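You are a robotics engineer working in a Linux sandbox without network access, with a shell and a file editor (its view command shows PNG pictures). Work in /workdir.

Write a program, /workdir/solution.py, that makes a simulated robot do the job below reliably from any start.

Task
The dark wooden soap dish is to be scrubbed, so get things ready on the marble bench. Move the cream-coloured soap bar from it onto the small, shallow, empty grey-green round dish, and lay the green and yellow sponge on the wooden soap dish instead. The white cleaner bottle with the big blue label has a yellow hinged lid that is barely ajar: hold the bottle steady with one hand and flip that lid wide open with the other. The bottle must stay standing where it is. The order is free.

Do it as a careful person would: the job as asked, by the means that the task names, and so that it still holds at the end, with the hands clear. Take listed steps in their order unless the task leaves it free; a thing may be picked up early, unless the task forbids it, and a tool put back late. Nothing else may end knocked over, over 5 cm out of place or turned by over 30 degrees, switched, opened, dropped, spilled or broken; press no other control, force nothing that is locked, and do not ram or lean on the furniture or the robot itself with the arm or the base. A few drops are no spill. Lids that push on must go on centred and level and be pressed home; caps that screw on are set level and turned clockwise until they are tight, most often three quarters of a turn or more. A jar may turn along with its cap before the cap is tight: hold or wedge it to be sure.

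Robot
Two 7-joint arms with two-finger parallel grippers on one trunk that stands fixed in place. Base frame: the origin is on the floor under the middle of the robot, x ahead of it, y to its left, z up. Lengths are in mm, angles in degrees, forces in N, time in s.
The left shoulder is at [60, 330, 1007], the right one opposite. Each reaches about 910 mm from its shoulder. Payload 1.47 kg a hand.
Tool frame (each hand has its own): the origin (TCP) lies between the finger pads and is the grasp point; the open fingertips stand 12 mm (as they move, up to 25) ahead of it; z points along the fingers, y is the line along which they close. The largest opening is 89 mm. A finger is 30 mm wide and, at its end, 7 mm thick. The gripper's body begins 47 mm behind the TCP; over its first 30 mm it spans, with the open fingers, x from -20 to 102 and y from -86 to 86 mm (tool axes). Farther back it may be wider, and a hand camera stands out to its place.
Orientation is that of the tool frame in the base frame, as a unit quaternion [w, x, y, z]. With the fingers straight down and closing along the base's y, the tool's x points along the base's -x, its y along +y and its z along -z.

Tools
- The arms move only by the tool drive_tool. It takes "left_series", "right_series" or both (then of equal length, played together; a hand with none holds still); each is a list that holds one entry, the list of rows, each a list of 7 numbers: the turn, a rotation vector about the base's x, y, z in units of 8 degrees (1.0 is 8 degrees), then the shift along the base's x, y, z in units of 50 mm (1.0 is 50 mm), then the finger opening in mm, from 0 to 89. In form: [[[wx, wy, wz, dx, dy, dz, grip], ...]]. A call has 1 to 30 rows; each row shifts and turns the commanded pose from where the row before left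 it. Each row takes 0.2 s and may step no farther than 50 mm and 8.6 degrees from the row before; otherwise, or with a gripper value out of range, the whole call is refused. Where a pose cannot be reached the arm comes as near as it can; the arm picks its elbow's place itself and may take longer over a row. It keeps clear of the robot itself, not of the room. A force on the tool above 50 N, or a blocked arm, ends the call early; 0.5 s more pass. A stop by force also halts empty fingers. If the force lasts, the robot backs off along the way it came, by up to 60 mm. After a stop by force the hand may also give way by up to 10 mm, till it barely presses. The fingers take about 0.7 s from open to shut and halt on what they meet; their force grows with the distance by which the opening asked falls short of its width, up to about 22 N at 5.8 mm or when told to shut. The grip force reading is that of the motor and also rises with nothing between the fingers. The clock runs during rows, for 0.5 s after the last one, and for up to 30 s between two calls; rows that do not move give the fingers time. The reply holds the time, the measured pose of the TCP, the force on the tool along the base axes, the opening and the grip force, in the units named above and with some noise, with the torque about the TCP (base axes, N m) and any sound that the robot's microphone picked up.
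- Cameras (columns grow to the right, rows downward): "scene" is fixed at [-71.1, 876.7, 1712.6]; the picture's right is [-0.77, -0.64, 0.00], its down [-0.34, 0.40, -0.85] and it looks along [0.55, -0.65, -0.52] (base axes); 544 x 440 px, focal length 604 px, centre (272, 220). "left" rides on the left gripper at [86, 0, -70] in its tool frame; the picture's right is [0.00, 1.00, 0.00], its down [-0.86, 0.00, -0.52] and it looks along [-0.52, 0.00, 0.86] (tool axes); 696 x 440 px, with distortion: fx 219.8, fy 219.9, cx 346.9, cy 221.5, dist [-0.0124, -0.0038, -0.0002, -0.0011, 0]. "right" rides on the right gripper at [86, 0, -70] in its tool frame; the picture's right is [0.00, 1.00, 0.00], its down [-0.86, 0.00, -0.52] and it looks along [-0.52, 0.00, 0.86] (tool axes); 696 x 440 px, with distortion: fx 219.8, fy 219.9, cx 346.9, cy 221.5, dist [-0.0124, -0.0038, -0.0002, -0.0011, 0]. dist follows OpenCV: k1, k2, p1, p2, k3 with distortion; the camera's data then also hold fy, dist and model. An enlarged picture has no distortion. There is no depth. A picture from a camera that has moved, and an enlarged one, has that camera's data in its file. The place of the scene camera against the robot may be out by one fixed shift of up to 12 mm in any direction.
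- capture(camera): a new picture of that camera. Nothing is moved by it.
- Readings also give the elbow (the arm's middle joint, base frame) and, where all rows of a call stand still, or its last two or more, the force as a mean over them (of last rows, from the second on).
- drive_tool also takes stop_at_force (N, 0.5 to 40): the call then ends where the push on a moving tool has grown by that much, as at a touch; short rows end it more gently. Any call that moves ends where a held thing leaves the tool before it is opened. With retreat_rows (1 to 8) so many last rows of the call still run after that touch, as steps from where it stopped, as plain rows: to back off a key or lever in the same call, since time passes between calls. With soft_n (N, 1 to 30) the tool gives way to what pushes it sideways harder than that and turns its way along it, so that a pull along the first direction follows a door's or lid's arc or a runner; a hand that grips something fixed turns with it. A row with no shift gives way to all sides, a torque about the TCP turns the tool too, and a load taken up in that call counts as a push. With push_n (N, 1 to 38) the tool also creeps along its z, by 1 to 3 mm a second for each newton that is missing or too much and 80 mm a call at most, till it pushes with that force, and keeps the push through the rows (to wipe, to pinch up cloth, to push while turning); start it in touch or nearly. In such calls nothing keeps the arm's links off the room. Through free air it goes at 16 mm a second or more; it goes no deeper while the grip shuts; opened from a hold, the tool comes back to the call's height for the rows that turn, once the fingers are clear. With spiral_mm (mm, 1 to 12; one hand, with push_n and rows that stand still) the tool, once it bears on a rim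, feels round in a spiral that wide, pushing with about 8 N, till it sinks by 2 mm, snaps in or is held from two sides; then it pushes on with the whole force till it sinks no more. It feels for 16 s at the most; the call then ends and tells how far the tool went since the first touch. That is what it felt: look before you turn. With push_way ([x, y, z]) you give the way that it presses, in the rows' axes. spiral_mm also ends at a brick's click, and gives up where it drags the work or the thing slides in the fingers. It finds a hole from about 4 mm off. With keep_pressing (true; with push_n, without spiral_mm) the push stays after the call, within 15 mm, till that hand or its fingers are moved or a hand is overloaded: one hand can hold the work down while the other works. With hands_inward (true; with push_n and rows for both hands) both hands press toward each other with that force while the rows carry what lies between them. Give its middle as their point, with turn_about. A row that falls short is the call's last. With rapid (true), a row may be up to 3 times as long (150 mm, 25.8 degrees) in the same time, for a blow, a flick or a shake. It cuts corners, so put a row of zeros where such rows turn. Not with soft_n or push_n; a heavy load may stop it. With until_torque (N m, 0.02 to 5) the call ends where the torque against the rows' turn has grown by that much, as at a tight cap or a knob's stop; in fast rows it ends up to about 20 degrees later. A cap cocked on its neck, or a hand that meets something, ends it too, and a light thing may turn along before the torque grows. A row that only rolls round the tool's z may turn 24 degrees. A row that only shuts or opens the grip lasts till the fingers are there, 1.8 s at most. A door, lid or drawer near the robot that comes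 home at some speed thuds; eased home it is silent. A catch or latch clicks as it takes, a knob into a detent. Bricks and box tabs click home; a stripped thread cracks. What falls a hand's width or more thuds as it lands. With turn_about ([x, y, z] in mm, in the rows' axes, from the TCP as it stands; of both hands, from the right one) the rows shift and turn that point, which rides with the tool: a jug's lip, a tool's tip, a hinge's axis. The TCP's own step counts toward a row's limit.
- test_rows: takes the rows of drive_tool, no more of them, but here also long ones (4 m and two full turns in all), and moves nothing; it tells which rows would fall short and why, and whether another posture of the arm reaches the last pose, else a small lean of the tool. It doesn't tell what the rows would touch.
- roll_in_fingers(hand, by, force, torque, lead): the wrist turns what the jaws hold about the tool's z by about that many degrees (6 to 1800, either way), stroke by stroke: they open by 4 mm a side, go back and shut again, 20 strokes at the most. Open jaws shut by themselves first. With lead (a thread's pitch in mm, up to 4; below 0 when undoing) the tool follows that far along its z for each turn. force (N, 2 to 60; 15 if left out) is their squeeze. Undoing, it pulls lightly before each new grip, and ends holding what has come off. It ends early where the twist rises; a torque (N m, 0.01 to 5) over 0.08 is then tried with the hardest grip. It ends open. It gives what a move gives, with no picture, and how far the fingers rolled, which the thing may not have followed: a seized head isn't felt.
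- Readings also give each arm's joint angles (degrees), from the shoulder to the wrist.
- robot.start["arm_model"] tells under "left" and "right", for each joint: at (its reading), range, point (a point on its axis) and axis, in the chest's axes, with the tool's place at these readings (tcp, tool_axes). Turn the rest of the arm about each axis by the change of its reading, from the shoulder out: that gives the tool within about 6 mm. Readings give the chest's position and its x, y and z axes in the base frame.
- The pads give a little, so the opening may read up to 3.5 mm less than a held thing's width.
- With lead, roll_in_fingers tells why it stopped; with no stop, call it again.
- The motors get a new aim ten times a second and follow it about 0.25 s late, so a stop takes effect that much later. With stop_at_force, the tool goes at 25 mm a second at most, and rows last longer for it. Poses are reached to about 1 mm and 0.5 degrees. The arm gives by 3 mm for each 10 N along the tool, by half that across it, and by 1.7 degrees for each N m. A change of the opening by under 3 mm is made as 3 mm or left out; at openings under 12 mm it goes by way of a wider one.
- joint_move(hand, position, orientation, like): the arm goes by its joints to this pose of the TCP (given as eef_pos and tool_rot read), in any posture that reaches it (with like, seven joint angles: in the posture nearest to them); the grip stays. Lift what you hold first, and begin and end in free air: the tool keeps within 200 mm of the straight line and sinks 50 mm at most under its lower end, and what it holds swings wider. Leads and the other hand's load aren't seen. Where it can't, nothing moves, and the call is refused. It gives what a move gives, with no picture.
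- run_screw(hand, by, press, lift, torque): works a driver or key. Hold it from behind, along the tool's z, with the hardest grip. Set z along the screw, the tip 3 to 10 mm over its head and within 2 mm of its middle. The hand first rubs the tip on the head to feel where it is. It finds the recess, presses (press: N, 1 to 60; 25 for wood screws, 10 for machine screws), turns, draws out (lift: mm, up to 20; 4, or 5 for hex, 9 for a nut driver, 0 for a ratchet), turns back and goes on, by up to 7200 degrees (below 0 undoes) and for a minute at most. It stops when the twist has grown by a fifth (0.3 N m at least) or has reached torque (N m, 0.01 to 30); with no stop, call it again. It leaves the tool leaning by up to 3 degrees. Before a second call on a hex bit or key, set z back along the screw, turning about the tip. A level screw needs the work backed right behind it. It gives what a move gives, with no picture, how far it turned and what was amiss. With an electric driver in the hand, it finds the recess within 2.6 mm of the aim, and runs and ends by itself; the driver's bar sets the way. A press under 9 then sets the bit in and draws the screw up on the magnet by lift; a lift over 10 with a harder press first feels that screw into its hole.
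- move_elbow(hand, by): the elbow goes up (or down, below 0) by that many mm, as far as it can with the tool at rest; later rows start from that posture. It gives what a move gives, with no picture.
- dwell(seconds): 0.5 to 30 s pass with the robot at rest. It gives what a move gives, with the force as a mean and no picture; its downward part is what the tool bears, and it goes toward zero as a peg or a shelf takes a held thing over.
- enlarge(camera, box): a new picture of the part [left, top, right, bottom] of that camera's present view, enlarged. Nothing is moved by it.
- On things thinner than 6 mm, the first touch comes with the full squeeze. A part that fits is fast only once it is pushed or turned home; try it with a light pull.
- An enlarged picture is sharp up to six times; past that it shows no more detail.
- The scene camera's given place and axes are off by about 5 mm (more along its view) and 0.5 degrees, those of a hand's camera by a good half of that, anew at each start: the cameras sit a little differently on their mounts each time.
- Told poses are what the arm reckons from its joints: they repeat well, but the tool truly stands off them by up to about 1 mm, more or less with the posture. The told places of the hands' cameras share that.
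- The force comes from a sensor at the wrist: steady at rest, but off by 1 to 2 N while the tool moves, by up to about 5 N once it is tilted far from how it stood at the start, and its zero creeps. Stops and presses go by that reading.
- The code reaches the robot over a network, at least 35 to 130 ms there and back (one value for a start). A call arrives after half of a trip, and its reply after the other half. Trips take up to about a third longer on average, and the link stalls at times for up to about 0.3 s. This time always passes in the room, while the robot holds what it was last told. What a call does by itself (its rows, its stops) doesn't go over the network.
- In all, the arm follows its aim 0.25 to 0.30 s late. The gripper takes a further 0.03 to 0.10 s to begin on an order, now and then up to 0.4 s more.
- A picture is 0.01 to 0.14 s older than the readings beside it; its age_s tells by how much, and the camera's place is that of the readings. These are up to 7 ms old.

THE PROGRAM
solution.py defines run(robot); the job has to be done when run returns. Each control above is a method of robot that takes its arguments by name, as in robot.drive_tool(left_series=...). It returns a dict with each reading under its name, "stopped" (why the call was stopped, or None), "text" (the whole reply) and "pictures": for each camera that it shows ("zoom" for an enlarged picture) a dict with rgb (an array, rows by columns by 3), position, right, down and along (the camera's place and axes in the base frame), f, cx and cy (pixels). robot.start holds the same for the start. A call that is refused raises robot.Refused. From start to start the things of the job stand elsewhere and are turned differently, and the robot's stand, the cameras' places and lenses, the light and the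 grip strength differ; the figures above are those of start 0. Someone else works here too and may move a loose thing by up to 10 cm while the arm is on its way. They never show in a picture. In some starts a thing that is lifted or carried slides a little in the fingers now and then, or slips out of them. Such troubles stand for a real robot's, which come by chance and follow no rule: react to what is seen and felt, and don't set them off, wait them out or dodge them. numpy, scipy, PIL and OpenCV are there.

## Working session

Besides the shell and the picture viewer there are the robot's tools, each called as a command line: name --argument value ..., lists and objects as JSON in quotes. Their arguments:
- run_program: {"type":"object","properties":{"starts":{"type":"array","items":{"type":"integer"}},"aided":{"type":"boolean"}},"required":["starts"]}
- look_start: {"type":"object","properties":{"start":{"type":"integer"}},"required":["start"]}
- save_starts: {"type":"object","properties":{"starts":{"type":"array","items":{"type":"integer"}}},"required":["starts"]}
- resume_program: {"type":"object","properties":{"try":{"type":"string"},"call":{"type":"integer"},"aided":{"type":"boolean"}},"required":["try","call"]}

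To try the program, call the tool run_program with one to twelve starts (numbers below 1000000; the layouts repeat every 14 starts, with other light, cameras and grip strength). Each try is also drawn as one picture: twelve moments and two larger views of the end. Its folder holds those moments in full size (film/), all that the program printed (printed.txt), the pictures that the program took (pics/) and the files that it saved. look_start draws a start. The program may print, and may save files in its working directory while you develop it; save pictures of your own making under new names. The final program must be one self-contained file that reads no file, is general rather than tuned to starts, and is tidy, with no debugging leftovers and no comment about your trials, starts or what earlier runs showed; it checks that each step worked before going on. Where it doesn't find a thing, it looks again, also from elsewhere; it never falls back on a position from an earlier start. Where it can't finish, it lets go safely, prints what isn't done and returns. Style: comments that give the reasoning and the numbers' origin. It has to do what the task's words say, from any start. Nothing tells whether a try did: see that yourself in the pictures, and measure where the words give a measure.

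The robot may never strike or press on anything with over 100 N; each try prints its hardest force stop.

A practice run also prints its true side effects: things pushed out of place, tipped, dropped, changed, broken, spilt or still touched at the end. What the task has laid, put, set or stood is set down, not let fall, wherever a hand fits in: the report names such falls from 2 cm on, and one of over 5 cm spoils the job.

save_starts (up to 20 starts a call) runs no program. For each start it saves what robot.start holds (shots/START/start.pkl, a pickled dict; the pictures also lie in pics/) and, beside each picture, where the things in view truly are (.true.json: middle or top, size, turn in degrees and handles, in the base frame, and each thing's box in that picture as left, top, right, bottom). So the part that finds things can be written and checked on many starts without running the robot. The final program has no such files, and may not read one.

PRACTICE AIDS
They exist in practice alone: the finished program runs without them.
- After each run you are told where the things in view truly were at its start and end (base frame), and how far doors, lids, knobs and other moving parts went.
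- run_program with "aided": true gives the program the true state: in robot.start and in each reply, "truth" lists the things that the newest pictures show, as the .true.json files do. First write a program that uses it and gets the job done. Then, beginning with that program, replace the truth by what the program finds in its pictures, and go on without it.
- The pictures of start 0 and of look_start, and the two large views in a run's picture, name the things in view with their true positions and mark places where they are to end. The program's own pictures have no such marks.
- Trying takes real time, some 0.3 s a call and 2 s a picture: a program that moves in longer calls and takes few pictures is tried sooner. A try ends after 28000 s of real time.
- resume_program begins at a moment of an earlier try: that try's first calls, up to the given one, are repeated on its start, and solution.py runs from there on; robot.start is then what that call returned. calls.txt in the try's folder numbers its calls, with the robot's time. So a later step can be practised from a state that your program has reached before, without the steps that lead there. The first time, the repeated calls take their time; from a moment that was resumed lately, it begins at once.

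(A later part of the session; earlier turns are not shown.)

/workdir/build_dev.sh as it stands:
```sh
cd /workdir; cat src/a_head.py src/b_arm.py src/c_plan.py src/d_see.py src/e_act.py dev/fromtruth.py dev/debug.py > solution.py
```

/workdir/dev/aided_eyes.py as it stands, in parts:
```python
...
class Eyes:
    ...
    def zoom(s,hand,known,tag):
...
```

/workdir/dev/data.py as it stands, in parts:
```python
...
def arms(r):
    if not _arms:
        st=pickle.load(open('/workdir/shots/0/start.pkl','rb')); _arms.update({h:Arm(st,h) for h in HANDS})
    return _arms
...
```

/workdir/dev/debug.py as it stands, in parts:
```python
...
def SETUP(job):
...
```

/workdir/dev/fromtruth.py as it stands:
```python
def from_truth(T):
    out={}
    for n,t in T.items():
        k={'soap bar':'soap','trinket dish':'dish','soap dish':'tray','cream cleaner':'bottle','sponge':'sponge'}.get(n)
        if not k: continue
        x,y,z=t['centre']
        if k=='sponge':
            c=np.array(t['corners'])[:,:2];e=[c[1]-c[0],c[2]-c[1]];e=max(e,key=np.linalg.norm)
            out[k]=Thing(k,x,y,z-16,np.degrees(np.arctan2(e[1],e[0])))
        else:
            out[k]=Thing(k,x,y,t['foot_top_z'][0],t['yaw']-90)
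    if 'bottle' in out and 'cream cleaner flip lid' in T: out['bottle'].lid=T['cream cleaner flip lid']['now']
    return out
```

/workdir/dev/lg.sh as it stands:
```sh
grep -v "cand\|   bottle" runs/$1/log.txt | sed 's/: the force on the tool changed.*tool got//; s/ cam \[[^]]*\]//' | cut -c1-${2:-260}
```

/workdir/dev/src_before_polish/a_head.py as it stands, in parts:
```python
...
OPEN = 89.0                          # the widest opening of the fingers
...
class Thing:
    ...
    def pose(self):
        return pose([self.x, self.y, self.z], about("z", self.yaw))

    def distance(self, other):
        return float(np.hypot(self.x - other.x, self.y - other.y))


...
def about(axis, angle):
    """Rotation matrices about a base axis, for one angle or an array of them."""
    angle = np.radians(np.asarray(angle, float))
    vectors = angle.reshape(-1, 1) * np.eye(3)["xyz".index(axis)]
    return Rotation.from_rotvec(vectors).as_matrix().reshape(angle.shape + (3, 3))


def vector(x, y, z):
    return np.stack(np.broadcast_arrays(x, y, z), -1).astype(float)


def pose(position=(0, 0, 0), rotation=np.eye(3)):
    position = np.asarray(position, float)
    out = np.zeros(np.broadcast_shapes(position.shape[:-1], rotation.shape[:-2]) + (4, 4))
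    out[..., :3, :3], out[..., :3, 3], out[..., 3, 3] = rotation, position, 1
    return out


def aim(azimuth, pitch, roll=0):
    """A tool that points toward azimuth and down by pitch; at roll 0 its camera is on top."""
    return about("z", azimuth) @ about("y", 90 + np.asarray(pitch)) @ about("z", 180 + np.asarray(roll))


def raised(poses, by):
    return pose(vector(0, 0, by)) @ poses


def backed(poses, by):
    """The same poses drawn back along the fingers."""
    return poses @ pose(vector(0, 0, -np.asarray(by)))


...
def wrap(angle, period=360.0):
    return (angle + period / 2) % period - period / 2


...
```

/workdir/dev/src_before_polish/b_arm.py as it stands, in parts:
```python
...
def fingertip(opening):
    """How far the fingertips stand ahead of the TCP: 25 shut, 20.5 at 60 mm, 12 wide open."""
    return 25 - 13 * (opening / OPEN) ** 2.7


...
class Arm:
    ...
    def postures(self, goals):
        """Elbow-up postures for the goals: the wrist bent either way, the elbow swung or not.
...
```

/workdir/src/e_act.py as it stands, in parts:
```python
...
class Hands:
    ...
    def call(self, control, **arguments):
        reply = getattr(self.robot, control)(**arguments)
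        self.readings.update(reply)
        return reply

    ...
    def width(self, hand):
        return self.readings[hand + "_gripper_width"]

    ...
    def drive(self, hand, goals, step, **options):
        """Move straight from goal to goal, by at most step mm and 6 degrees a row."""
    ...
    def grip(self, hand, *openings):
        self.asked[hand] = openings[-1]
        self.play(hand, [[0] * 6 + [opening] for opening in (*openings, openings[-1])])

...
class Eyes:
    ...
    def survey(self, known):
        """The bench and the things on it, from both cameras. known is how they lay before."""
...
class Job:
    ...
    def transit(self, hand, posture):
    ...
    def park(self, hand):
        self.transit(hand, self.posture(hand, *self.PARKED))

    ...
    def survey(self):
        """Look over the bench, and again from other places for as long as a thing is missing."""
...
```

```bash
cd /workdir && for s in 70 71 73 74 75 76 77 78 81 82 83; do echo == $s; sh dev/lg.sh 024_start$s 400 | grep  "FAKED\|  dish \|RETRY" | cut -c1-100 | awk '/FAKED/{f=1;n=0} {if(f&&n<3)print; n++; if(/RETRY/)f=0}'; done
```

```text
== 70
   19 FAKED dish(760 -222 840 y0) -> dish(756 -252 840 y0) 31
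   43   dish dish(751 -249 840 y0)[-9.2 -29.3 0 y0] 0.28 0.25 moved 5.8
   44   dish dish(756 -252 840 y0)[-4.2 -32.3 0 y0] 0.0 0.0 moved 0.0
   58 FAKED tray(631 -201 840 y-90) -> tray(607 -117 840 y-90) 87
  158   dish tray(630 -198 840 y-88)[0.0 1.5 0 y2] 0.97 0.25 moved 2.7
  161   dish tray(630 -198 840 y-90)[-0.5 1.5 0 y0] 0.94 0.71 moved 2.9
== 71
   20 FAKED dish(820 -278 840 y0) -> dish(798 -295 840 y0) 28
   46   dish dish(793 -298 840 y0)[-23.6 -18.9 0 y0] 0.48 0.33 moved 5.8
   58 RETRY the dish has been moved
  114 FAKED tray(684 -200 840 y-90) -> tray(665 -235 840 y-90) 39
  208   dish tray(684 -196 840 y-91)[3.0 3.5 0 y-1] 0.95 0.33 moved 3.5
  211   dish tray(684 -196 840 y-90)[2.5 3.5 0 y0] 0.96 0.54 moved 3.5
== 73
   23 FAKED dish(782 -319 840 y0) -> dish(725 -378 840 y0) 82
   48 RETRY the right hand ended 0 mm short (stopped in row 4 (right hand): the held thing left the 
  101 FAKED tray(630 -251 840 y90) -> tray(587 -244 840 y90) 44
  144   dish tray(594 -249 840 y88)[-36.3 1.4 0 y-2] 0.29 2.0 moved 8.6
  157 RETRY the tray has been moved
== 74
   19 FAKED dish(759 -220 840 y0) -> dish(759 -270 840 y0) 50
   45   dish dish(759 -269 840 y0)[-1.5 -49.3 0 y0] 0.17 0.42 moved 1.1
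   57 RETRY the dish has been moved
  112 FAKED tray(631 -200 840 y-90) -> tray(643 -170 840 y-90) 32
  204   dish tray(630 -206 840 y-89)[-0.5 -6.5 0 y1] 0.58 0.04 moved 7.1
  206   dish tray(632 -200 840 y-90)[2.5 -0.5 0 y0] 1.0 0.29 moved 2.2
== 75
   21 FAKED dish(818 -275 840 y0) -> dish(802 -335 840 y0) 62
   48   dish dish(808 -337 840 y0)[-10.9 -62.6 0 y0] 0.28 0.79 moved 6.2
   60 RETRY the dish has been moved
  113 FAKED tray(628 -198 840 y-91) -> tray(603 -196 840 y-91) 26
  140   dish tray(609 -196 840 y-88)[-21.5 4.2 0 y2] 0.53 0.42 moved 6.0
  142   dish tray(610 -192 840 y-89)[-20.5 8.2 0 y1] 0.64 0.79 moved 8.3
== 76
   20 FAKED dish(782 -81 840 y0) -> dish(744 -79 840 y0) 38
   45   dish dish(738 -82 840 y0)[-40.5 -2.0 0 y0] 0.55 0.08 moved 6.7
   46   dish dish(749 -86 840 y0)[-30.0 -6.0 0 y0] 0.45 0.25 moved 8.3
   61 FAKED tray(632 -1 840 y-90) -> tray(640 36 840 y-90) 38
   96   dish tray(634 39 840 y-90)[4.1 39.2 0 y0] 0.29 1.38 moved 6.5
  106 RETRY the tray has been moved
== 77
   21 FAKED dish(764 -258 840 y0) -> dish(766 -272 840 y0) 14
   44   dish dish(763 -265 840 y0)[2.0 -3.9 0 y0] 0.53 0.88 moved 7.8
   46   dish dish(767 -271 840 y0)[6.0 -10.4 0 y0] 0.76 0.5 moved 0.7
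   60 FAKED tray(633 -198 840 y-90) -> tray(640 -174 840 y-90) 25
   85   dish tray(633 -181 840 y-93)[2.9 18.5 0 y-3] 0.47 1.88 moved 9.9
   96 RETRY the tray has been moved
== 78
   19 FAKED dish(786 -260 840 y0) -> dish(809 -337 840 y0) 80
   45   dish dish(809 -338 840 y0)[22.9 -78.2 0 y0] 0.21 0.75 moved 1.1
   56 RETRY the dish has been moved
  106 FAKED tray(628 -200 840 y-89) -> tray(607 -183 840 y-89) 27
  206   dish tray(628 -202 840 y-90)[-0.5 -2.0 0 y-1] 0.97 0.54 moved 1.5
  209   dish tray(628 -200 840 y-89)[-0.5 0.5 0 y-0] 0.96 0.54 moved 1.0
== 81
   20 FAKED dish(818 -269 840 y0) -> dish(743 -313 840 y0) 87
   44   dish dish(741 -316 840 y0)[-80.9 -44.9 0 y0] 0.14 0.54 moved 2.9
   54 RETRY the dish has been moved
  105 FAKED tray(626 -199 840 y89) -> tray(686 -223 840 y89) 64
  146 RETRY the right hand ended 1 mm short (stopped in row 8 (right hand): the held thing left the 
== 82
   20 FAKED dish(828 -278 840 y0) -> dish(810 -275 840 y0) 18
   47   dish dish(812 -280 840 y0)[-16.1 0.4 0 y0] 0.43 0.46 moved 5.2
   59 RETRY the dish has been moved
  155 FAKED tray(684 -196 840 y-88) -> tray(658 -148 840 y-88) 55
  194   dish tray(655 -155 840 y-78)[-28.3 42.3 0 y10] 0.07 1.75 moved 7.6
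  207 RETRY the tray has been moved
== 83
   18 FAKED dish(790 -260 840 y0) -> dish(802 -275 840 y0) 20
   42   dish dish(796 -275 840 y0)[6.9 -13.7 0 y0] 0.31 1.0 moved 6.0
   53 RETRY the dish has been moved
  102 FAKED tray(630 -200 840 y-89) -> tray(577 -195 840 y-89) 53
  156   dish tray(578 -196 840 y-98)[-50.1 4.4 0 y-8] 0.11 0.33 moved 1.1
  166 RETRY the tray has been moved
```

```bash
cd /workdir && grep -h "!! moved" runs/*/log.txt | awk '{print $4,$5}' | sort | uniq -c; grep -H "RETRY.*moved" runs/0{0,1}*/log.txt runs/02[0-3]*/log.txt | cut -c1-100; cat > solution.py <<'EOF'
import numpy as np
def run(robot):
    H='right'
    def go(rows,**k):
        r=robot.drive_tool(right_series=[rows],**k)
        c=robot.capture(camera='left')
        T={t['name']:t for t in c['truth']}
        s=T.get('sponge',{})
        print(rows[-1],len(rows),'tcp',r['right_eef_pos'],'w',r['right_gripper_width'],r['right_grasp_force'],'F',r['right_force'],'sponge',s.get('centre'),r['stopped'] and r['stopped'][:30])
        return r
    Z=[0]*6
    up=lambda d,g,n=4:[[0,0,0,0,0,d/50/n,g]]*n+[Z+[g]]
    go([Z+[42]])
    go([Z+[89]]*2)
    robot.enlarge(camera='right',box=[200,100,500,400])
    go(up(35,89))
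    robot.enlarge(camera='right',box=[200,100,500,400])
    go([Z+[42]]*2)
    go(up(-45,42,20),stop_at_force=3)
    go([Z+[89]]*2)
    go(up(35,89))
    go([Z+[42]]*2)
    go(up(-45,42,20),stop_at_force=3)
    go([Z+[g] for g in (50,56,62,68,74,80,89,89)])
    go(up(35,89))
EOF
```

```text
      1 [569.0, 54.0,
      1 [575.0, 185.0,
      1 [579.0, -37.0,
      1 [580.0, 56.0,
      1 [585.0, 174.0,
      1 [600.0, 50.0,
      1 [604.0, 185.0,
      1 [629.0, -149.0,
      1 [629.0, -198.0,
      1 [629.0, -202.0,
      1 [630.0, -1.0,
      2 [630.0, -198.0,
      2 [630.0, -199.0,
      1 [630.0, -248.0,
      1 [632.0, -197.0,
      1 [679.0, -201.0,
      1 [680.0, -249.0,
      1 [684.0, -6.0,
      1 bar [759.0,
      1 bar [760.0,
      1 bar [762.0,
      1 bar [778.0,
      1 bar [782.0,
      1 bar [786.0,
      1 bar [789.0,
      1 bar [805.0,
      1 bar [809.0,
      1 bar [816.0,
      1 bar [819.0,
      1 bar [824.0,
      1 bar [827.0,
      1 soap dish
runs/015_start1/log.txt:RETRY 83.0 the sponge has been moved
runs/020_start33/log.txt:   76 RETRY the soap has been moved
runs/023_start64/log.txt:  228 RETRY the sponge has been moved
runs/023_start64/log.txt:  256 RETRY the sponge has been movedgrep: runs/00*/log.txt: No such file or directory
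```

resume_program --try "024_start72" --call 98 --aided true

```text
start 72: the program ran to its end; ended at 177 s after 24 calls; force stops 0; side effects: none; picture: runs/025_start72/film.png
truly, at the start (base frame, mm): soap bar middle [630.0, -150.0, 862.0], turned 0.0 degrees; trinket dish middle [790.0, -220.0, 850.0], turned 61.0 degrees; sponge middle [564.0, 215.0, 856.0]; soap dish middle [630.0, -150.0, 845.0], turned 0.0 degrees; cream cleaner middle [759.0, 141.0, 943.0], turned -74.0 degrees; cream cleaner flip lid middle [761.0, 142.0, 1057.0], turned to 20.0 degrees (shut 0.0, open 150.0)
truly, at the end (base frame, mm): soap bar middle [790.0, -218.0, 877.0], turned -27.0 degrees; trinket dish middle [790.0, -220.0, 850.0], turned 61.0 degrees; sponge middle [689.0, -127.0, 862.0]; soap dish middle [630.0, -150.0, 845.0], turned 0.0 degrees; cream cleaner middle [759.0, 141.0, 943.0], turned -74.0 degrees; cream cleaner flip lid middle [761.0, 142.0, 1057.0], turned to 20.0 degrees (shut 0.0, open 150.0); brush button middle [912.0, -170.0, 909.0], slid to -0.0 (shut 0.0, open 2.0); cleansing brush middle [923.0, -170.0, 916.0], turned 0.0 degrees; dial middle [850.0, -330.0, 888.0], turned to 0.0 degrees (shut 0.0, open 355.0); top middle drawer middle [720.0, 14.0, 708.0], slid to 0.0 (shut 0.0, open 380.0); mask spatula middle [890.0, 15.0, 844.0], turned 8.0 degrees; kitchen timer middle [850.0, -330.0, 857.0], turned -90.0 degrees; hand mirror middle [920.0, -75.0, 846.0], turned 0.0 degrees; mask bowl middle [880.0, 110.0, 865.0], turned 0.0 degrees; face sponge middle [830.0, 205.0, 850.0]; top right drawer middle [720.0, -449.0, 708.0], slid to 0.0 (shut 0.0, open 380.0)
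truly, parts that move: cream cleaner flip lid turns from 0 (shut) to 150 (open) degrees: 20 at the start, 20 to 20 on the way, 20 at the end; dial turns from 0 (shut) to 355 (open) degrees: 0 at the start, 0 to 0 on the way, 0 at the end; top middle drawer slides from 0 (shut) to 380 (open) mm: 0 at the start, 0 to 0 on the way, 0 at the end; top right drawer slides from 0 (shut) to 380 (open) mm: 0 at the start, 0 to 0 on the way, 0 at the end; second middle drawer slides from 0 (shut) to 380 (open) mm: 0 at the start, 0 to 0 on the way, 0 at the end; top left drawer slides from 0 (shut) to 380 (open) mm: 0 at the start, 0 to 0 on the way, 0 at the end; lighter trigger slides from 0 (shut) to 5 (open) mm: -0 at the start, -0 to -0 on the way, -0 at the end; brush button slides from 0 (shut) to 2 (open) mm: -0 at the start, -0 to -0 on the way, -0 at the end
[0, 0, 0, 0, 0, 0, 42] 1 tcp [682.0, -126.6, 891.1] w 44.1 6.3 F [0.4, 0.6, 1.9] sponge [682.0, -125.0, 866.0] None
[0, 0, 0, 0, 0, 0, 89] 2 tcp [681.5, -126.6, 890.3] w 88.5 0.1 F [0.0, 0.4, 0.2] sponge [693.0, -128.0, 867.0] None
[0, 0, 0, 0, 0, 0, 89] 5 tcp [681.2, -126.5, 925.7] w 88.5 0.1 F [0.1, 0.5, 0.1] sponge [695.0, -127.0, 898.0] None
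[0, 0, 0, 0, 0, 0, 42] 2 tcp [681.1, -126.5, 925.6] w 42.0 0.0 F [0.4, 0.4, 0.2] sponge [672.0, -123.0, 885.0] None
[0, 0, 0, 0, 0, 0, 42] 21 tcp [682.5, -126.5, 902.5] w 42.3 0.3 F [0.7, 0.5, 2.5] sponge [672.0, -123.0, 867.0] stopped in row 13 (right hand)
[0, 0, 0, 0, 0, 0, 89] 2 tcp [681.8, -126.9, 902.0] w 88.9 0.1 F [0.3, 0.6, 0.2] sponge [695.0, -128.0, 875.0] None
[0, 0, 0, 0, 0, 0, 89] 5 tcp [681.9, -126.6, 937.2] w 88.9 0.1 F [-0.2, 0.6, 0.1] sponge [695.0, -129.0, 910.0] None
[0, 0, 0, 0, 0, 0, 42] 2 tcp [681.0, -126.2, 937.3] w 42.7 2.2 F [-0.1, 0.6, -0.2] sponge [678.0, -125.0, 898.0] None
[0, 0, 0, 0, 0, 0, 42] 21 tcp [681.7, -126.8, 902.0] w 42.7 2.6 F [0.2, 0.5, 2.4] sponge [679.0, -125.0, 866.0] stopped in row 19 (right hand)
[0, 0, 0, 0, 0, 0, 89] 8 tcp [681.5, -126.5, 901.2] w 88.9 0.1 F [-0.2, 0.3, 0.3] sponge [689.0, -127.0, 862.0] None
[0, 0, 0, 0, 0, 0, 89] 5 tcp [681.5, -126.5, 936.1] w 88.9 0.0 F [-0.4, 0.4, 0.3] sponge [689.0, -127.0, 862.0] None
```

```bash
cd /workdir && cat > /tmp/head.py <<'EOF'
import numpy as np
def run(robot):
    def go(rows,**k):
        r=robot.drive_tool(right_series=[rows],**k)
        c=robot.capture(camera='left')
        T={t['name']:t for t in c['truth']}
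        s=T.get('sponge',{})
        print(np.round(rows[0],2).tolist(),len(rows),'tcp',r['right_eef_pos'],'w',r['right_gripper_width'],r['right_grasp_force'],'F',r['right_force'],'sponge',s.get('centre'),r['stopped'] and r['stopped'][:30])
        return r
    Z=[0]*6
    mv=lambda d,g,n=4:[[0,0,0,*[x/50/n for x in d],g]]*n+[Z+[g]]
    up=lambda d,g,n=4:mv((0,0,d),g,n)
EOF
cat /tmp/head.py > solution.py; cat >> solution.py <<'EOF'
    for g in (48,54,60,66,72,78,89): go([Z+[g]]*2)
    robot.enlarge(camera='right',box=[200,100,500,400])
    robot.enlarge(camera='left',box=[400,150,650,350])
    go(up(35,89))
    go([Z+[89]]*10)
    go([Z+[89]]*10)
EOF
```

```text
(no output)
```

resume_program --try "024_start72" --call 98 --aided true

```text
start 72: the program ran to its end; ended at 170 s after 22 calls; force stops 0; side effects: sponge is still touched; picture: runs/026_start72/film.png
truly, at the start (base frame, mm): soap bar middle [630.0, -150.0, 862.0], turned 0.0 degrees; trinket dish middle [790.0, -220.0, 850.0], turned 61.0 degrees; sponge middle [564.0, 215.0, 856.0]; soap dish middle [630.0, -150.0, 845.0], turned 0.0 degrees; cream cleaner middle [759.0, 141.0, 943.0], turned -74.0 degrees; cream cleaner flip lid middle [761.0, 142.0, 1057.0], turned to 20.0 degrees (shut 0.0, open 150.0)
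truly, at the end (base frame, mm): soap bar middle [790.0, -218.0, 877.0], turned -27.0 degrees; trinket dish middle [790.0, -220.0, 850.0], turned 61.0 degrees; sponge middle [695.0, -128.0, 898.0]; soap dish middle [629.0, -150.0, 845.0], turned 0.0 degrees; cream cleaner middle [759.0, 141.0, 943.0], turned -74.0 degrees; cream cleaner flip lid middle [761.0, 142.0, 1057.0], turned to 20.0 degrees (shut 0.0, open 150.0); brush button middle [912.0, -170.0, 909.0], slid to -0.0 (shut 0.0, open 2.0); cleansing brush middle [923.0, -170.0, 916.0], turned 0.0 degrees; top middle drawer middle [720.0, 14.0, 708.0], slid to 0.0 (shut 0.0, open 380.0); dial middle [850.0, -330.0, 888.0], turned to 0.0 degrees (shut 0.0, open 355.0); mask spatula middle [890.0, 15.0, 844.0], turned 8.0 degrees; kitchen timer middle [850.0, -330.0, 857.0], turned -90.0 degrees; hand mirror middle [920.0, -75.0, 846.0], turned 0.0 degrees; mask bowl middle [880.0, 110.0, 865.0], turned 0.0 degrees; face sponge middle [830.0, 205.0, 850.0]; top right drawer middle [720.0, -449.0, 708.0], slid to 0.0 (shut 0.0, open 380.0)
truly, parts that move: cream cleaner flip lid turns from 0 (shut) to 150 (open) degrees: 20 at the start, 20 to 20 on the way, 20 at the end; top middle drawer slides from 0 (shut) to 380 (open) mm: 0 at the start, 0 to 0 on the way, 0 at the end; dial turns from 0 (shut) to 355 (open) degrees: 0 at the start, 0 to 0 on the way, 0 at the end; top right drawer slides from 0 (shut) to 380 (open) mm: 0 at the start, 0 to 0 on the way, 0 at the end; brush button slides from 0 (shut) to 2 (open) mm: -0 at the start, -0 to -0 on the way, -0 at the end
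[0, 0, 0, 0, 0, 0, 48] 2 tcp [681.8, -126.4, 890.1] w 49.7 4.2 F [0.0, 0.5, 1.0] sponge [682.0, -126.0, 866.0] None
[0, 0, 0, 0, 0, 0, 54] 2 tcp [681.8, -126.4, 890.1] w 54.9 4.1 F [0.1, 0.5, 0.1] sponge [681.0, -126.0, 867.0] None
[0, 0, 0, 0, 0, 0, 60] 2 tcp [681.8, -126.4, 890.2] w 60.5 1.7 F [-0.2, 0.4, 0.2] sponge [681.0, -126.0, 869.0] None
[0, 0, 0, 0, 0, 0, 66] 2 tcp [681.8, -126.4, 890.2] w 65.5 0.1 F [0.1, 0.5, 0.2] sponge [682.0, -126.0, 866.0] None
[0, 0, 0, 0, 0, 0, 72] 2 tcp [681.8, -126.4, 890.2] w 71.8 0.1 F [-0.3, 0.3, 0.1] sponge [684.0, -126.0, 865.0] None
[0, 0, 0, 0, 0, 0, 78] 2 tcp [681.8, -126.4, 890.1] w 77.7 0.0 F [0.0, 0.6, -0.3] sponge [687.0, -126.0, 865.0] None
[0, 0, 0, 0, 0, 0, 89] 2 tcp [681.7, -126.4, 890.1] w 88.5 0.0 F [-0.2, 0.5, 0.2] sponge [693.0, -128.0, 867.0] None
[0.0, 0.0, 0.0, 0.0, 0.0, 0.18, 89.0] 5 tcp [681.0, -126.7, 925.6] w 88.5 0.0 F [0.0, 0.3, -0.2] sponge [694.0, -128.0, 898.0] None
[0, 0, 0, 0, 0, 0, 89] 10 tcp [681.0, -126.9, 925.3] w 88.5 0.0 F [0.0, 0.5, -0.3] sponge [695.0, -128.0, 898.0] None
[0, 0, 0, 0, 0, 0, 89] 10 tcp [681.0, -126.9, 925.3] w 88.5 0.0 F [0.0, 0.2, -0.2] sponge [695.0, -128.0, 898.0] None
```

```bash
cd /workdir && ls runs/026_start72/pics | grep zoom.png | tail -3; python - <<'EOF'
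import cv2,glob,numpy as np
fs=sorted(glob.glob('/workdir/runs/026_start72/pics/*zoom.png'))[-2:]
ims=[cv2.imread(f) for f in fs]
ims=[np.clip(255*(cv2.resize(i,(int(i.shape[1]*520/i.shape[0]),520))/255.)**0.55,0,255).astype(np.uint8) for i in ims]
cv2.imwrite('/tmp/m.png',np.hstack(ims))
EOF
```

```text
136_zoom.png
137_zoom.png
```

View /tmp/m.png

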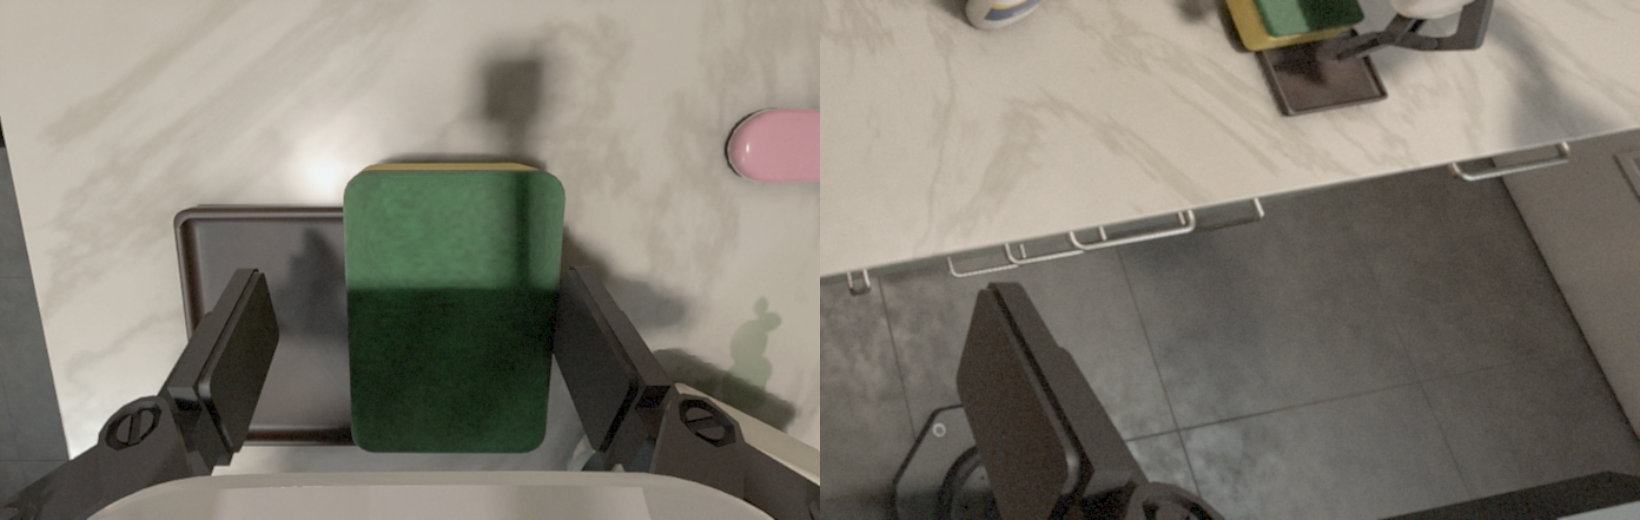

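```bash
cd /workdir && cat /tmp/head.py > solution.py; cat >> solution.py <<'EOF'
    go([Z+[89]]*2)
    for k in range(5): go(up(-4,89,2),stop_at_force=8)
    for k in range(4): go(up(12,89,2))
EOF
```

```text
(no output)
```

resume_program --try "024_start72" --call 98 --aided true

```text
start 72: the program ran to its end; ended at 167 s after 20 calls; force stops 0; side effects: sponge is still touched; picture: runs/027_start72/film.png
truly, at the start (base frame, mm): soap bar middle [630.0, -150.0, 862.0], turned 0.0 degrees; trinket dish middle [790.0, -220.0, 850.0], turned 61.0 degrees; sponge middle [564.0, 215.0, 856.0]; soap dish middle [630.0, -150.0, 845.0], turned 0.0 degrees; cream cleaner middle [759.0, 141.0, 943.0], turned -74.0 degrees; cream cleaner flip lid middle [761.0, 142.0, 1057.0], turned to 20.0 degrees (shut 0.0, open 150.0)
truly, at the end (base frame, mm): soap bar middle [790.0, -218.0, 877.0], turned -27.0 degrees; trinket dish middle [790.0, -220.0, 850.0], turned 61.0 degrees; sponge middle [695.0, -127.0, 890.0]; soap dish middle [629.0, -150.0, 845.0], turned 0.0 degrees; cream cleaner middle [759.0, 141.0, 943.0], turned -74.0 degrees; cream cleaner flip lid middle [761.0, 142.0, 1057.0], turned to 20.0 degrees (shut 0.0, open 150.0); brush button middle [912.0, -170.0, 909.0], slid to -0.0 (shut 0.0, open 2.0); cleansing brush middle [923.0, -170.0, 916.0], turned 0.0 degrees; top middle drawer middle [720.0, 14.0, 708.0], slid to 0.0 (shut 0.0, open 380.0); dial middle [850.0, -330.0, 888.0], turned to 0.0 degrees (shut 0.0, open 355.0); mask spatula middle [890.0, 15.0, 844.0], turned 8.0 degrees; kitchen timer middle [850.0, -330.0, 857.0], turned -90.0 degrees; hand mirror middle [920.0, -75.0, 846.0], turned 0.0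 degrees; mask bowl middle [880.0, 110.0, 865.0], turned 0.0 degrees; face sponge middle [830.0, 205.0, 850.0]; top right drawer middle [720.0, -449.0, 708.0], slid to 0.0 (shut 0.0, open 380.0)
truly, parts that move: cream cleaner flip lid turns from 0 (shut) to 150 (open) degrees: 20 at the start, 20 to 20 on the way, 20 at the end; top middle drawer slides from 0 (shut) to 380 (open) mm: 0 at the start, 0 to 0 on the way, 0 at the end; dial turns from 0 (shut) to 355 (open) degrees: 0 at the start, 0 to 0 on the way, 0 at the end; top right drawer slides from 0 (shut) to 380 (open) mm: 0 at the start, 0 to 0 on the way, 0 at the end; brush button slides from 0 (shut) to 2 (open) mm: -0 at the start, -0 to -0 on the way, -0 at the end
[0, 0, 0, 0, 0, 0, 89] 2 tcp [681.5, -126.6, 890.2] w 88.5 0.2 F [-0.1, 0.6, 0.0] sponge [693.0, -127.0, 867.0] None
[0.0, 0.0, 0.0, 0.0, 0.0, -0.04, 89.0] 3 tcp [681.4, -126.6, 885.9] w 88.5 0.2 F [0.2, 0.2, 0.2] sponge [692.0, -128.0, 865.0] None
[0.0, 0.0, 0.0, 0.0, 0.0, -0.04, 89.0] 3 tcp [681.6, -126.7, 881.8] w 88.9 0.0 F [-0.1, 0.3, 0.4] sponge [692.0, -128.0, 863.0] None
[0.0, 0.0, 0.0, 0.0, 0.0, -0.04, 89.0] 3 tcp [682.0, -126.7, 878.0] w 88.9 0.4 F [-0.1, 0.3, 0.6] sponge [692.0, -128.0, 862.0] None
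[0.0, 0.0, 0.0, 0.0, 0.0, -0.04, 89.0] 3 tcp [682.2, -126.5, 873.9] w 88.9 0.2 F [-0.1, 0.1, 0.2] sponge [692.0, -128.0, 862.0] None
[0.0, 0.0, 0.0, 0.0, 0.0, -0.04, 89.0] 3 tcp [681.5, -126.4, 870.5] w 88.5 0.0 F [0.0, 0.4, 0.4] sponge [691.0, -128.0, 862.0] None
[0.0, 0.0, 0.0, 0.0, 0.0, 0.12, 89.0] 3 tcp [681.3, -126.4, 882.1] w 88.5 0.0 F [-0.2, 0.4, 0.0] sponge [691.0, -128.0, 863.0] None
[0.0, 0.0, 0.0, 0.0, 0.0, 0.12, 89.0] 3 tcp [681.4, -126.6, 894.4] w 88.5 0.1 F [-0.2, 0.6, -0.1] sponge [694.0, -128.0, 869.0] None
[0.0, 0.0, 0.0, 0.0, 0.0, 0.12, 89.0] 3 tcp [681.3, -126.3, 906.3] w 88.5 0.3 F [-0.4, 0.5, 0.3] sponge [695.0, -126.0, 878.0] None
[0.0, 0.0, 0.0, 0.0, 0.0, 0.12, 89.0] 3 tcp [681.7, -126.7, 918.2] w 88.5 0.0 F [-0.3, 0.6, -0.2] sponge [695.0, -127.0, 891.0] None
```

```bash
cd /workdir && cat > dev/cling.py <<'EOF'

def run(robot):
    job=Job(robot); SETUP(job); hands=job.hands; H='left'
    job.survey()
    def truth():
        hands.call('capture',camera='right'); return from_truth(_T)['sponge']
    job.park('right')
    def tool(t,lean,tilt,up,sq):
        clear=9-3*(tilt!=0)+up
        reach=fingertip(sq)*np.cos(np.radians(lean))+15.5*np.sin(np.radians(lean))+31.5*np.tan(np.radians(abs(tilt)))
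        yaw=wrap(t.yaw,180)
        return replace(t,yaw=yaw).pose@pose([0,0,16],about('x',tilt))@pose(vector(0,0,clear+reach-16),aim(0,90-lean,0))
    home=truth()
    g=backed(tool(home,20,0,0,42),110); q=job.arms[H].postures(g[None])[1]; job.transit(H,q[np.abs(q[:,[2,4,6]]).sum(1).argmin()])
    for sq in (42,52):
      for lean,tilt in ((20,0),(0,0),(35,15)):
        for up in (0,6,10,14) if tilt==0 else (0,4):
            t=truth(); g=tool(t,lean,tilt,up,sq)
            hands.drive(H,[raised(g,45),g],20)
            hands.grip(H,69,sq); a=(hands.width(H),hands.readings[H+'_grasp_force'])
            g2=tool(home,lean,tilt,up,sq)
            s1=hands.drive(H,[raised(g,25),raised(g2,25)@pose([0,30,0]),raised(g2,25)],10); b=(hands.width(H),hands.readings[H+'_grasp_force']); z1=truth().z-840
            hands.drive(H,[raised(g2,-3)],2,stop_at_force=3); c=(hands.width(H),hands.readings[H+'_grasp_force'])
            hands.grip(H,OPEN); t1=truth()
            hands.drive(H,[raised(hands.tool(H),45)],15); t2=truth()
            print(sq,lean,tilt,up,a,b,c,'z',z1,'moved %.0f'%t1.distance(home),'z',t2.z-840,'CLING' if t2.z>846 else '',s1 and s1[-60:-45] or '')
            for k in range(4):
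                if t2.z<=846: break
                hands.grip(H,30); hands.drive(H,[raised(hands.tool(H),-45)],2,stop_at_force=3); hands.grip(H,OPEN)
                hands.drive(H,[raised(hands.tool(H),35)],15); t2=truth(); print('    remedy',k,t2)
EOF
sh build_dev.sh && cat dev/cling.py >> solution.py
```

```text
(no output)
```

run_program --starts '[72,70]' --aided true

```text
start 72: the program ran to its end; ended at 293 s after 218 calls; force stops 0; side effects: none; picture: runs/028_start72/film.png
truly, at the start (base frame, mm): soap bar middle [630.0, -150.0, 862.0], turned 0.0 degrees; trinket dish middle [790.0, -220.0, 850.0], turned 61.0 degrees; sponge middle [564.0, 215.0, 856.0]; soap dish middle [630.0, -150.0, 845.0], turned 0.0 degrees; cream cleaner middle [759.0, 141.0, 943.0], turned -74.0 degrees; cream cleaner flip lid middle [761.0, 142.0, 1057.0], turned to 20.0 degrees (shut 0.0, open 150.0)
truly, at the end (base frame, mm): soap bar middle [630.0, -150.0, 862.0], turned 0.0 degrees; trinket dish middle [790.0, -220.0, 850.0], turned 61.0 degrees; sponge middle [566.0, 217.0, 856.0]; soap dish middle [630.0, -150.0, 845.0], turned 0.0 degrees; cream cleaner middle [759.0, 141.0, 943.0], turned -74.0 degrees; cream cleaner flip lid middle [761.0, 142.0, 1057.0], turned to 20.0 degrees (shut 0.0, open 150.0); face sponge middle [830.0, 205.0, 850.0]; top middle drawer middle [720.0, 14.0, 708.0], slid to 0.0 (shut 0.0, open 380.0); mask bowl middle [880.0, 110.0, 865.0], turned 0.0 degrees; candle snuffer middle [890.0, 370.0, 857.0], turned 0.0 degrees; candle lighter middle [835.0, 509.0, 849.0], turned 0.0 degrees; top left drawer middle [720.0, 477.0, 708.0], slid to 0.0 (shut 0.0, open 380.0); lighter trigger middle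 [835.0, 486.0, 862.0], slid to -0.0 (shut 0.0, open 5.0); mask spatula middle [890.0, 15.0, 844.0], turned 8.0 degrees; lid middle [970.0, 190.0, 888.0], turned -90.0 degrees; face cream jar middle [970.0, 190.0, 865.0], turned -90.0 degrees
truly, parts that move: cream cleaner flip lid turns from 0 (shut) to 150 (open) degrees: 20 at the start, 20 to 20 on the way, 20 at the end; top middle drawer slides from 0 (shut) to 380 (open) mm: 0 at the start, 0 to 0 on the way, 0 at the end; top left drawer slides from 0 (shut) to 380 (open) mm: 0 at the start, 0 to 0 on the way, 0 at the end; lighter trigger slides from 0 (shut) to 5 (open) mm: -0 at the start, -0 to -0 on the way, -0 at the end
42 20 0 0 (44.4, 6.2) (43.8, 5.5) (44.1, 6.9) z 15.0 moved 1 z 0.0  
42 20 0 6 (44.1, 5.4) (43.0, 3.8) (43.8, 5.0) z 16.0 moved 2 z 0.0  
42 20 0 10 (43.8, 4.7) (42.7, 3.3) (43.0, 4.1) z 17.0 moved 1 z 0.0  
42 20 0 14 (42.7, 3.7) (42.3, 1.7) (42.3, 2.4) z 17.0 moved 3 z 0.0  
42 0 0 0 (44.8, 8.3) (44.4, 6.8) (44.4, 7.3) z 16.0 moved 1 z 0.0  
42 0 0 6 (44.4, 7.2) (43.8, 5.4) (44.1, 6.0) z 15.0 moved 2 z 0.0  
42 0 0 10 (44.1, 6.0) (43.8, 4.3) (43.8, 5.0) z 16.0 moved 1 z 0.0  
42 0 0 14 (43.8, 5.0) (42.7, 3.0) (43.0, 3.7) z 16.0 moved 2 z 0.0  
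42 35 15 0 (43.0, 4.7) (42.7, 3.0) (43.0, 3.9) z 18.0 moved 1 z 0.0  
42 35 15 4 (42.7, 4.1) (42.3, 2.9) (42.7, 3.0) z 18.0 moved 3 z 0.0  
52 20 0 0 (53.5, 4.2) (53.2, 4.6) (53.5, 4.8) z 21.0 moved 0 z 0.0  
52 20 0 6 (53.2, 4.3) (52.8, 2.9) (52.8, 4.1) z 20.0 moved 1 z 0.0  
52 20 0 10 (53.2, 3.7) (52.8, 2.1) (52.8, 3.3) z 21.0 moved 0 z 0.0  
52 20 0 14 (52.5, 2.2) (52.5, 1.1) (52.5, 1.5) z 20.0 moved 1 z 0.0  
52 0 0 0 (53.5, 5.4) (53.2, 5.3) (53.5, 5.6) z 19.0 moved 1 z 0.0  
52 0 0 6 (53.2, 4.6) (52.8, 4.4) (53.2, 4.5) z 20.0 moved 0 z 0.0  
52 0 0 10 (53.2, 3.7) (52.8, 3.0) (53.2, 3.8) z 19.0 moved 1 z 0.0  
52 0 0 14 (53.2, 3.6) (52.8, 2.2) (53.2, 2.7) z 21.0 moved 0 z 0.0  
52 35 15 0 (52.8, 2.5) (52.5, 1.5) (52.8, 2.8) z 22.0 moved 1 z 0.0  
52 35 15 4 (52.8, 2.1) (52.5, 2.0) (52.8, 1.8) z 21.0 moved 3 z 0.0

start 70: the program ran to its end; ended at 281 s after 218 calls; force stops 0; side effects: none; picture: runs/028_start70/film.png
truly, at the start (base frame, mm): soap bar middle [630.0, -200.0, 862.0], turned 0.0 degrees; trinket dish middle [760.0, -220.0, 850.0], turned 0.0 degrees; sponge middle [652.0, 312.0, 856.0]; soap dish middle [630.0, -200.0, 845.0], turned 0.0 degrees; cream cleaner middle [665.0, 6.0, 943.0], turned -136.0 degrees; cream cleaner flip lid middle [667.0, 4.0, 1057.0], turned to 20.0 degrees (shut 0.0, open 150.0)
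truly, at the end (base frame, mm): soap bar middle [630.0, -200.0, 862.0], turned 0.0 degrees; trinket dish middle [760.0, -220.0, 850.0], turned 0.0 degrees; sponge middle [654.0, 314.0, 856.0]; soap dish middle [630.0, -200.0, 845.0], turned 0.0 degrees; cream cleaner middle [665.0, 6.0, 943.0], turned -136.0 degrees; cream cleaner flip lid middle [667.0, 4.0, 1057.0], turned to 20.0 degrees (shut 0.0, open 150.0); candle lighter middle [835.0, 459.0, 849.0], turned 0.0 degrees; lighter trigger middle [835.0, 436.0, 862.0], slid to -0.0 (shut 0.0, open 5.0); face sponge middle [830.0, 155.0, 850.0]; candle snuffer middle [890.0, 320.0, 857.0], turned 0.0 degrees; top left drawer middle [720.0, 427.0, 708.0], slid to 0.0 (shut 0.0, open 380.0); scrub jar lid middle [900.0, 500.0, 847.0], turned 0.0 degrees; mask bowl middle [880.0, 60.0, 865.0], turned 0.0 degrees; lid middle [970.0, 140.0, 888.0], turned -90.0 degrees; face cream jar middle [970.0, 140.0, 865.0], turned -90.0 degrees; top middle drawer middle [720.0, -36.0, 708.0], slid to 0.0 (shut 0.0, open 380.0)
truly, parts that move: cream cleaner flip lid turns from 0 (shut) to 150 (open) degrees: 20 at the start, 20 to 20 on the way, 20 at the end; lighter trigger slides from 0 (shut) to 5 (open) mm: -0 at the start, -0 to -0 on the way, -0 at the end; top left drawer slides from 0 (shut) to 380 (open) mm: 0 at the start, 0 to 0 on the way, 0 at the end; top middle drawer slides from 0 (shut) to 380 (open) mm: 0 at the start, 0 to 0 on the way, 0 at the end
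42 20 0 0 (44.4, 6.6) (43.6, 5.2) (43.9, 5.6) z 15.0 moved 1 z 0.0  
42 20 0 6 (43.2, 5.8) (42.8, 4.2) (43.2, 4.5) z 15.0 moved 1 z 0.0  
42 20 0 10 (43.2, 5.0) (42.4, 2.9) (42.8, 3.4) z 16.0 moved 1 z 0.0  
42 20 0 14 (42.8, 2.2) (42.4, 1.8) (42.8, 2.7) z 16.0 moved 1 z 0.0  
42 0 0 0 (43.9, 8.5) (43.6, 7.2) (43.9, 7.7) z 17.0 moved 1 z 0.0  
42 0 0 6 (43.9, 7.0) (43.6, 6.1) (43.6, 6.0) z 16.0 moved 1 z 0.0  
42 0 0 10 (43.6, 5.6) (43.2, 4.6) (43.2, 5.1) z 15.0 moved 0 z 0.0  
42 0 0 14 (43.6, 4.6) (42.8, 3.1) (43.2, 3.5) z 15.0 moved 1 z 0.0  
42 35 15 0 (43.6, 4.5) (43.2, 3.3) (43.2, 3.8) z 18.0 moved 1 z 0.0  
42 35 15 4 (43.6, 3.6) (42.8, 2.2) (43.2, 3.4) z 19.0 moved 4 z 0.0  
52 20 0 0 (53.5, 4.5) (53.2, 3.6) (53.5, 4.5) z 20.0 moved 0 z 0.0  
52 20 0 6 (52.4, 3.5) (52.0, 2.8) (52.0, 3.7) z 19.0 moved 1 z 0.0  
52 20 0 10 (52.8, 3.0) (52.8, 2.0) (52.8, 3.6) z 20.0 moved 0 z 0.0  
52 20 0 14 (52.4, 1.6) (52.0, 0.8) (52.4, 1.7) z 20.0 moved 3 z 0.0  
52 0 0 0 (54.0, 5.8) (53.5, 4.8) (54.0, 5.5) z 19.0 moved 1 z 0.0  
52 0 0 6 (53.5, 4.6) (53.2, 4.1) (53.5, 4.8) z 20.0 moved 0 z 0.0  
52 0 0 10 (53.2, 4.1) (52.8, 2.5) (52.8, 3.8) z 20.0 moved 1 z 0.0  
52 0 0 14 (53.2, 3.2) (52.8, 1.9) (53.2, 3.6) z 21.0 moved 1 z 0.0  
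52 35 15 0 (52.8, 2.5) (52.8, 2.3) (52.8, 2.4) z 20.0 moved 2 z 0.0  
52 35 15 4 (52.8, 2.0) (52.4, 0.9) (52.8, 2.5) z 22.0 moved 3 z 0.0
```

```bash
cd /workdir && cat /tmp/head.py > solution.py; cat >> solution.py <<'EOF'
    go(mv((0,90,0),42,5))
    go(up(-36,42,18),stop_at_force=3)
    go([Z+[89]]*2)
    go(up(35,89))
    for dx in (0,6,-6,12,-12,-20):
        T={t['name']:t for t in robot.capture(camera='left')['truth']}; r=go([Z+[89]])
        p=np.array(r['right_eef_pos']); c=np.array(T['sponge']['centre'],float)
        if c[2]>880: print('CLING'); break
        go(mv((c[0]-p[0],c[1]-p[1],0),89)); go(up(c[2]+20-p[2],89))
        go([Z+[69],Z+[42],Z+[42]]); r=go(up(35,42)); p=np.array(r['right_eef_pos'])
        go(mv((681+dx-p[0],-127-p[1],0),42,5)); go(up(-36,42,18),stop_at_force=3); go([Z+[89]]*2); print('--',dx); go(up(35,89))
EOF
```

```text
(no output)
```

resume_program --try "024_start72" --call 97 --aided true

```text
start 72: the program ran to its end; ended at 268 s after 122 calls; force stops 0; side effects: none; picture: runs/029_start72/film.png
truly, at the start (base frame, mm): soap bar middle [630.0, -150.0, 862.0], turned 0.0 degrees; trinket dish middle [790.0, -220.0, 850.0], turned 61.0 degrees; sponge middle [564.0, 215.0, 856.0]; soap dish middle [630.0, -150.0, 845.0], turned 0.0 degrees; cream cleaner middle [759.0, 141.0, 943.0], turned -74.0 degrees; cream cleaner flip lid middle [761.0, 142.0, 1057.0], turned to 20.0 degrees (shut 0.0, open 150.0)
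truly, at the end (base frame, mm): soap bar middle [790.0, -218.0, 877.0], turned -27.0 degrees; trinket dish middle [790.0, -220.0, 850.0], turned 61.0 degrees; sponge middle [655.0, -126.0, 866.0]; soap dish middle [625.0, -152.0, 845.0], turned 1.0 degrees; cream cleaner middle [759.0, 141.0, 943.0], turned -74.0 degrees; cream cleaner flip lid middle [761.0, 142.0, 1057.0], turned to 20.0 degrees (shut 0.0, open 150.0); brush button middle [912.0, -170.0, 909.0], slid to -0.0 (shut 0.0, open 2.0); top middle drawer middle [720.0, 14.0, 708.0], slid to 0.0 (shut 0.0, open 380.0); cleansing brush middle [923.0, -170.0, 916.0], turned 0.0 degrees; dial middle [850.0, -330.0, 888.0], turned to 0.0 degrees (shut 0.0, open 355.0); kitchen timer middle [850.0, -330.0, 857.0], turned -90.0 degrees; mask spatula middle [890.0, 15.0, 844.0], turned 8.0 degrees; hand mirror middle [920.0, -75.0, 846.0], turned 0.0 degrees; mask bowl middle [880.0, 110.0, 865.0], turned 0.0 degrees; face sponge middle [830.0, 205.0, 850.0]; top right drawer middle [720.0, -449.0, 708.0], slid to 0.0 (shut 0.0, open 380.0)
truly, parts that move: cream cleaner flip lid turns from 0 (shut) to 150 (open) degrees: 20 at the start, 20 to 20 on the way, 20 at the end; dial turns from 0 (shut) to 355 (open) degrees: 0 at the start, 0 to 0 on the way, 0 at the end; top middle drawer slides from 0 (shut) to 380 (open) mm: 0 at the start, 0 to 0 on the way, 0 at the end; top right drawer slides from 0 (shut) to 380 (open) mm: 0 at the start, 0 to 0 on the way, 0 at the end; second middle drawer slides from 0 (shut) to 380 (open) mm: 0 at the start, 0 to 0 on the way, 0 at the end; top left drawer slides from 0 (shut) to 380 (open) mm: 0 at the start, 0 to 0 on the way, 0 at the end; lighter trigger slides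 from 0 (shut) to 5 (open) mm: -0 at the start, -0 to -0 on the way, -0 at the end; brush button slides from 0 (shut) to 2 (open) mm: -0 at the start, -0 to -0 on the way, -0 at the end
.0] None
-- 12
[0.0, 0.0, 0.0, 0.0, 0.0, 0.18, 89.0] 5 tcp [693.1, -126.7, 923.5] w 88.9 0.1 F [0.4, 0.3, 0.4] sponge [690.0, -126.0, 861.0] None
[0, 0, 0, 0, 0, 0, 89] 1 tcp [693.1, -126.7, 923.3] w 88.9 0.1 F [0.3, 0.3, 0.4] sponge [690.0, -126.0, 861.0] None
[0.0, 0.0, 0.0, -0.02, 0.0, 0.0, 89.0] 5 tcp [690.4, -125.9, 922.6] w 88.9 0.1 F [0.0, 0.4, 0.2] sponge [690.0, -126.0, 861.0] None
[0.0, 0.0, 0.0, 0.0, 0.0, -0.21, 89.0] 5 tcp [690.4, -125.6, 880.5] w 88.9 0.1 F [-0.1, 0.4, 0.4] sponge [690.0, -126.0, 861.0] None
[0, 0, 0, 0, 0, 0, 69] 3 tcp [690.8, -125.5, 882.7] w 44.1 7.0 F [-0.1, 0.0, 3.4] sponge [691.0, -125.0, 860.0] None
[0.0, 0.0, 0.0, 0.0, 0.0, 0.18, 42.0] 5 tcp [689.9, -125.8, 916.3] w 43.8 5.2 F [0.3, 0.6, -0.3] sponge [691.0, -125.0, 890.0] None
[0.0, 0.0, 0.0, -0.08, -0.0, 0.0, 42.0] 6 tcp [668.9, -127.0, 915.6] w 43.8 5.1 F [0.4, 0.3, 0.2] sponge [670.0, -126.0, 889.0] None
[0.0, 0.0, 0.0, 0.0, 0.0, -0.04, 42.0] 19 tcp [669.7, -126.8, 889.7] w 44.1 6.2 F [0.3, 0.5, 1.9] sponge [670.0, -126.0, 866.0] stopped in row 16 (right hand)
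[0, 0, 0, 0, 0, 0, 89] 2 tcp [669.3, -126.9, 889.2] w 88.9 0.0 F [0.2, 0.1, 0.4] sponge [671.0, -128.0, 866.0] None
-- -12
[0.0, 0.0, 0.0, 0.0, 0.0, 0.18, 89.0] 5 tcp [669.3, -126.5, 925.0] w 88.9 0.0 F [0.1, 0.2, 0.5] sponge [671.0, -128.0, 866.0] None
[0, 0, 0, 0, 0, 0, 89] 1 tcp [669.3, -126.6, 924.7] w 88.9 0.1 F [-0.1, 0.2, 0.5] sponge [671.0, -128.0, 866.0] None
[0.0, 0.0, 0.0, 0.01, -0.01, 0.0, 89.0] 5 tcp [670.9, -127.9, 924.5] w 88.9 0.0 F [0.2, 0.3, 0.3] sponge [671.0, -128.0, 866.0] None
[0.0, 0.0, 0.0, 0.0, 0.0, -0.19, 89.0] 5 tcp [670.4, -128.2, 886.1] w 88.9 0.0 F [0.0, 0.3, 0.5] sponge [671.0, -128.0, 866.0] None
[0, 0, 0, 0, 0, 0, 69] 3 tcp [670.9, -128.0, 887.1] w 43.8 5.8 F [-0.3, 0.1, 2.7] sponge [673.0, -126.0, 865.0] None
[0.0, 0.0, 0.0, 0.0, 0.0, 0.18, 42.0] 5 tcp [670.5, -128.6, 921.2] w 42.7 4.2 F [-0.5, 0.7, 0.3] sponge [674.0, -127.0, 892.0] None
[0.0, 0.0, 0.0, -0.04, 0.01, 0.0, 42.0] 6 tcp [661.1, -126.3, 921.2] w 42.7 3.4 F [0.2, 0.8, 0.1] sponge [665.0, -125.0, 892.0] None
[0.0, 0.0, 0.0, 0.0, 0.0, -0.04, 42.0] 19 tcp [662.2, -126.8, 892.7] w 43.0 4.8 F [0.4, 0.5, 3.0] sponge [666.0, -125.0, 868.0] stopped in row 17 (right hand)
[0, 0, 0, 0, 0, 0, 89] 2 tcp [661.3, -126.3, 891.8] w 88.5 0.1 F [0.2, 0.5, 0.6] sponge [655.0, -126.0, 866.0] None
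-- -20
[0.0, 0.0, 0.0, 0.0, 0.0, 0.18, 89.0] 5 tcp [661.4, -127.2, 927.3] w 88.5 0.1 F [-0.1, 0.4, 0.2] sponge [655.0, -126.0, 866.0] None
```

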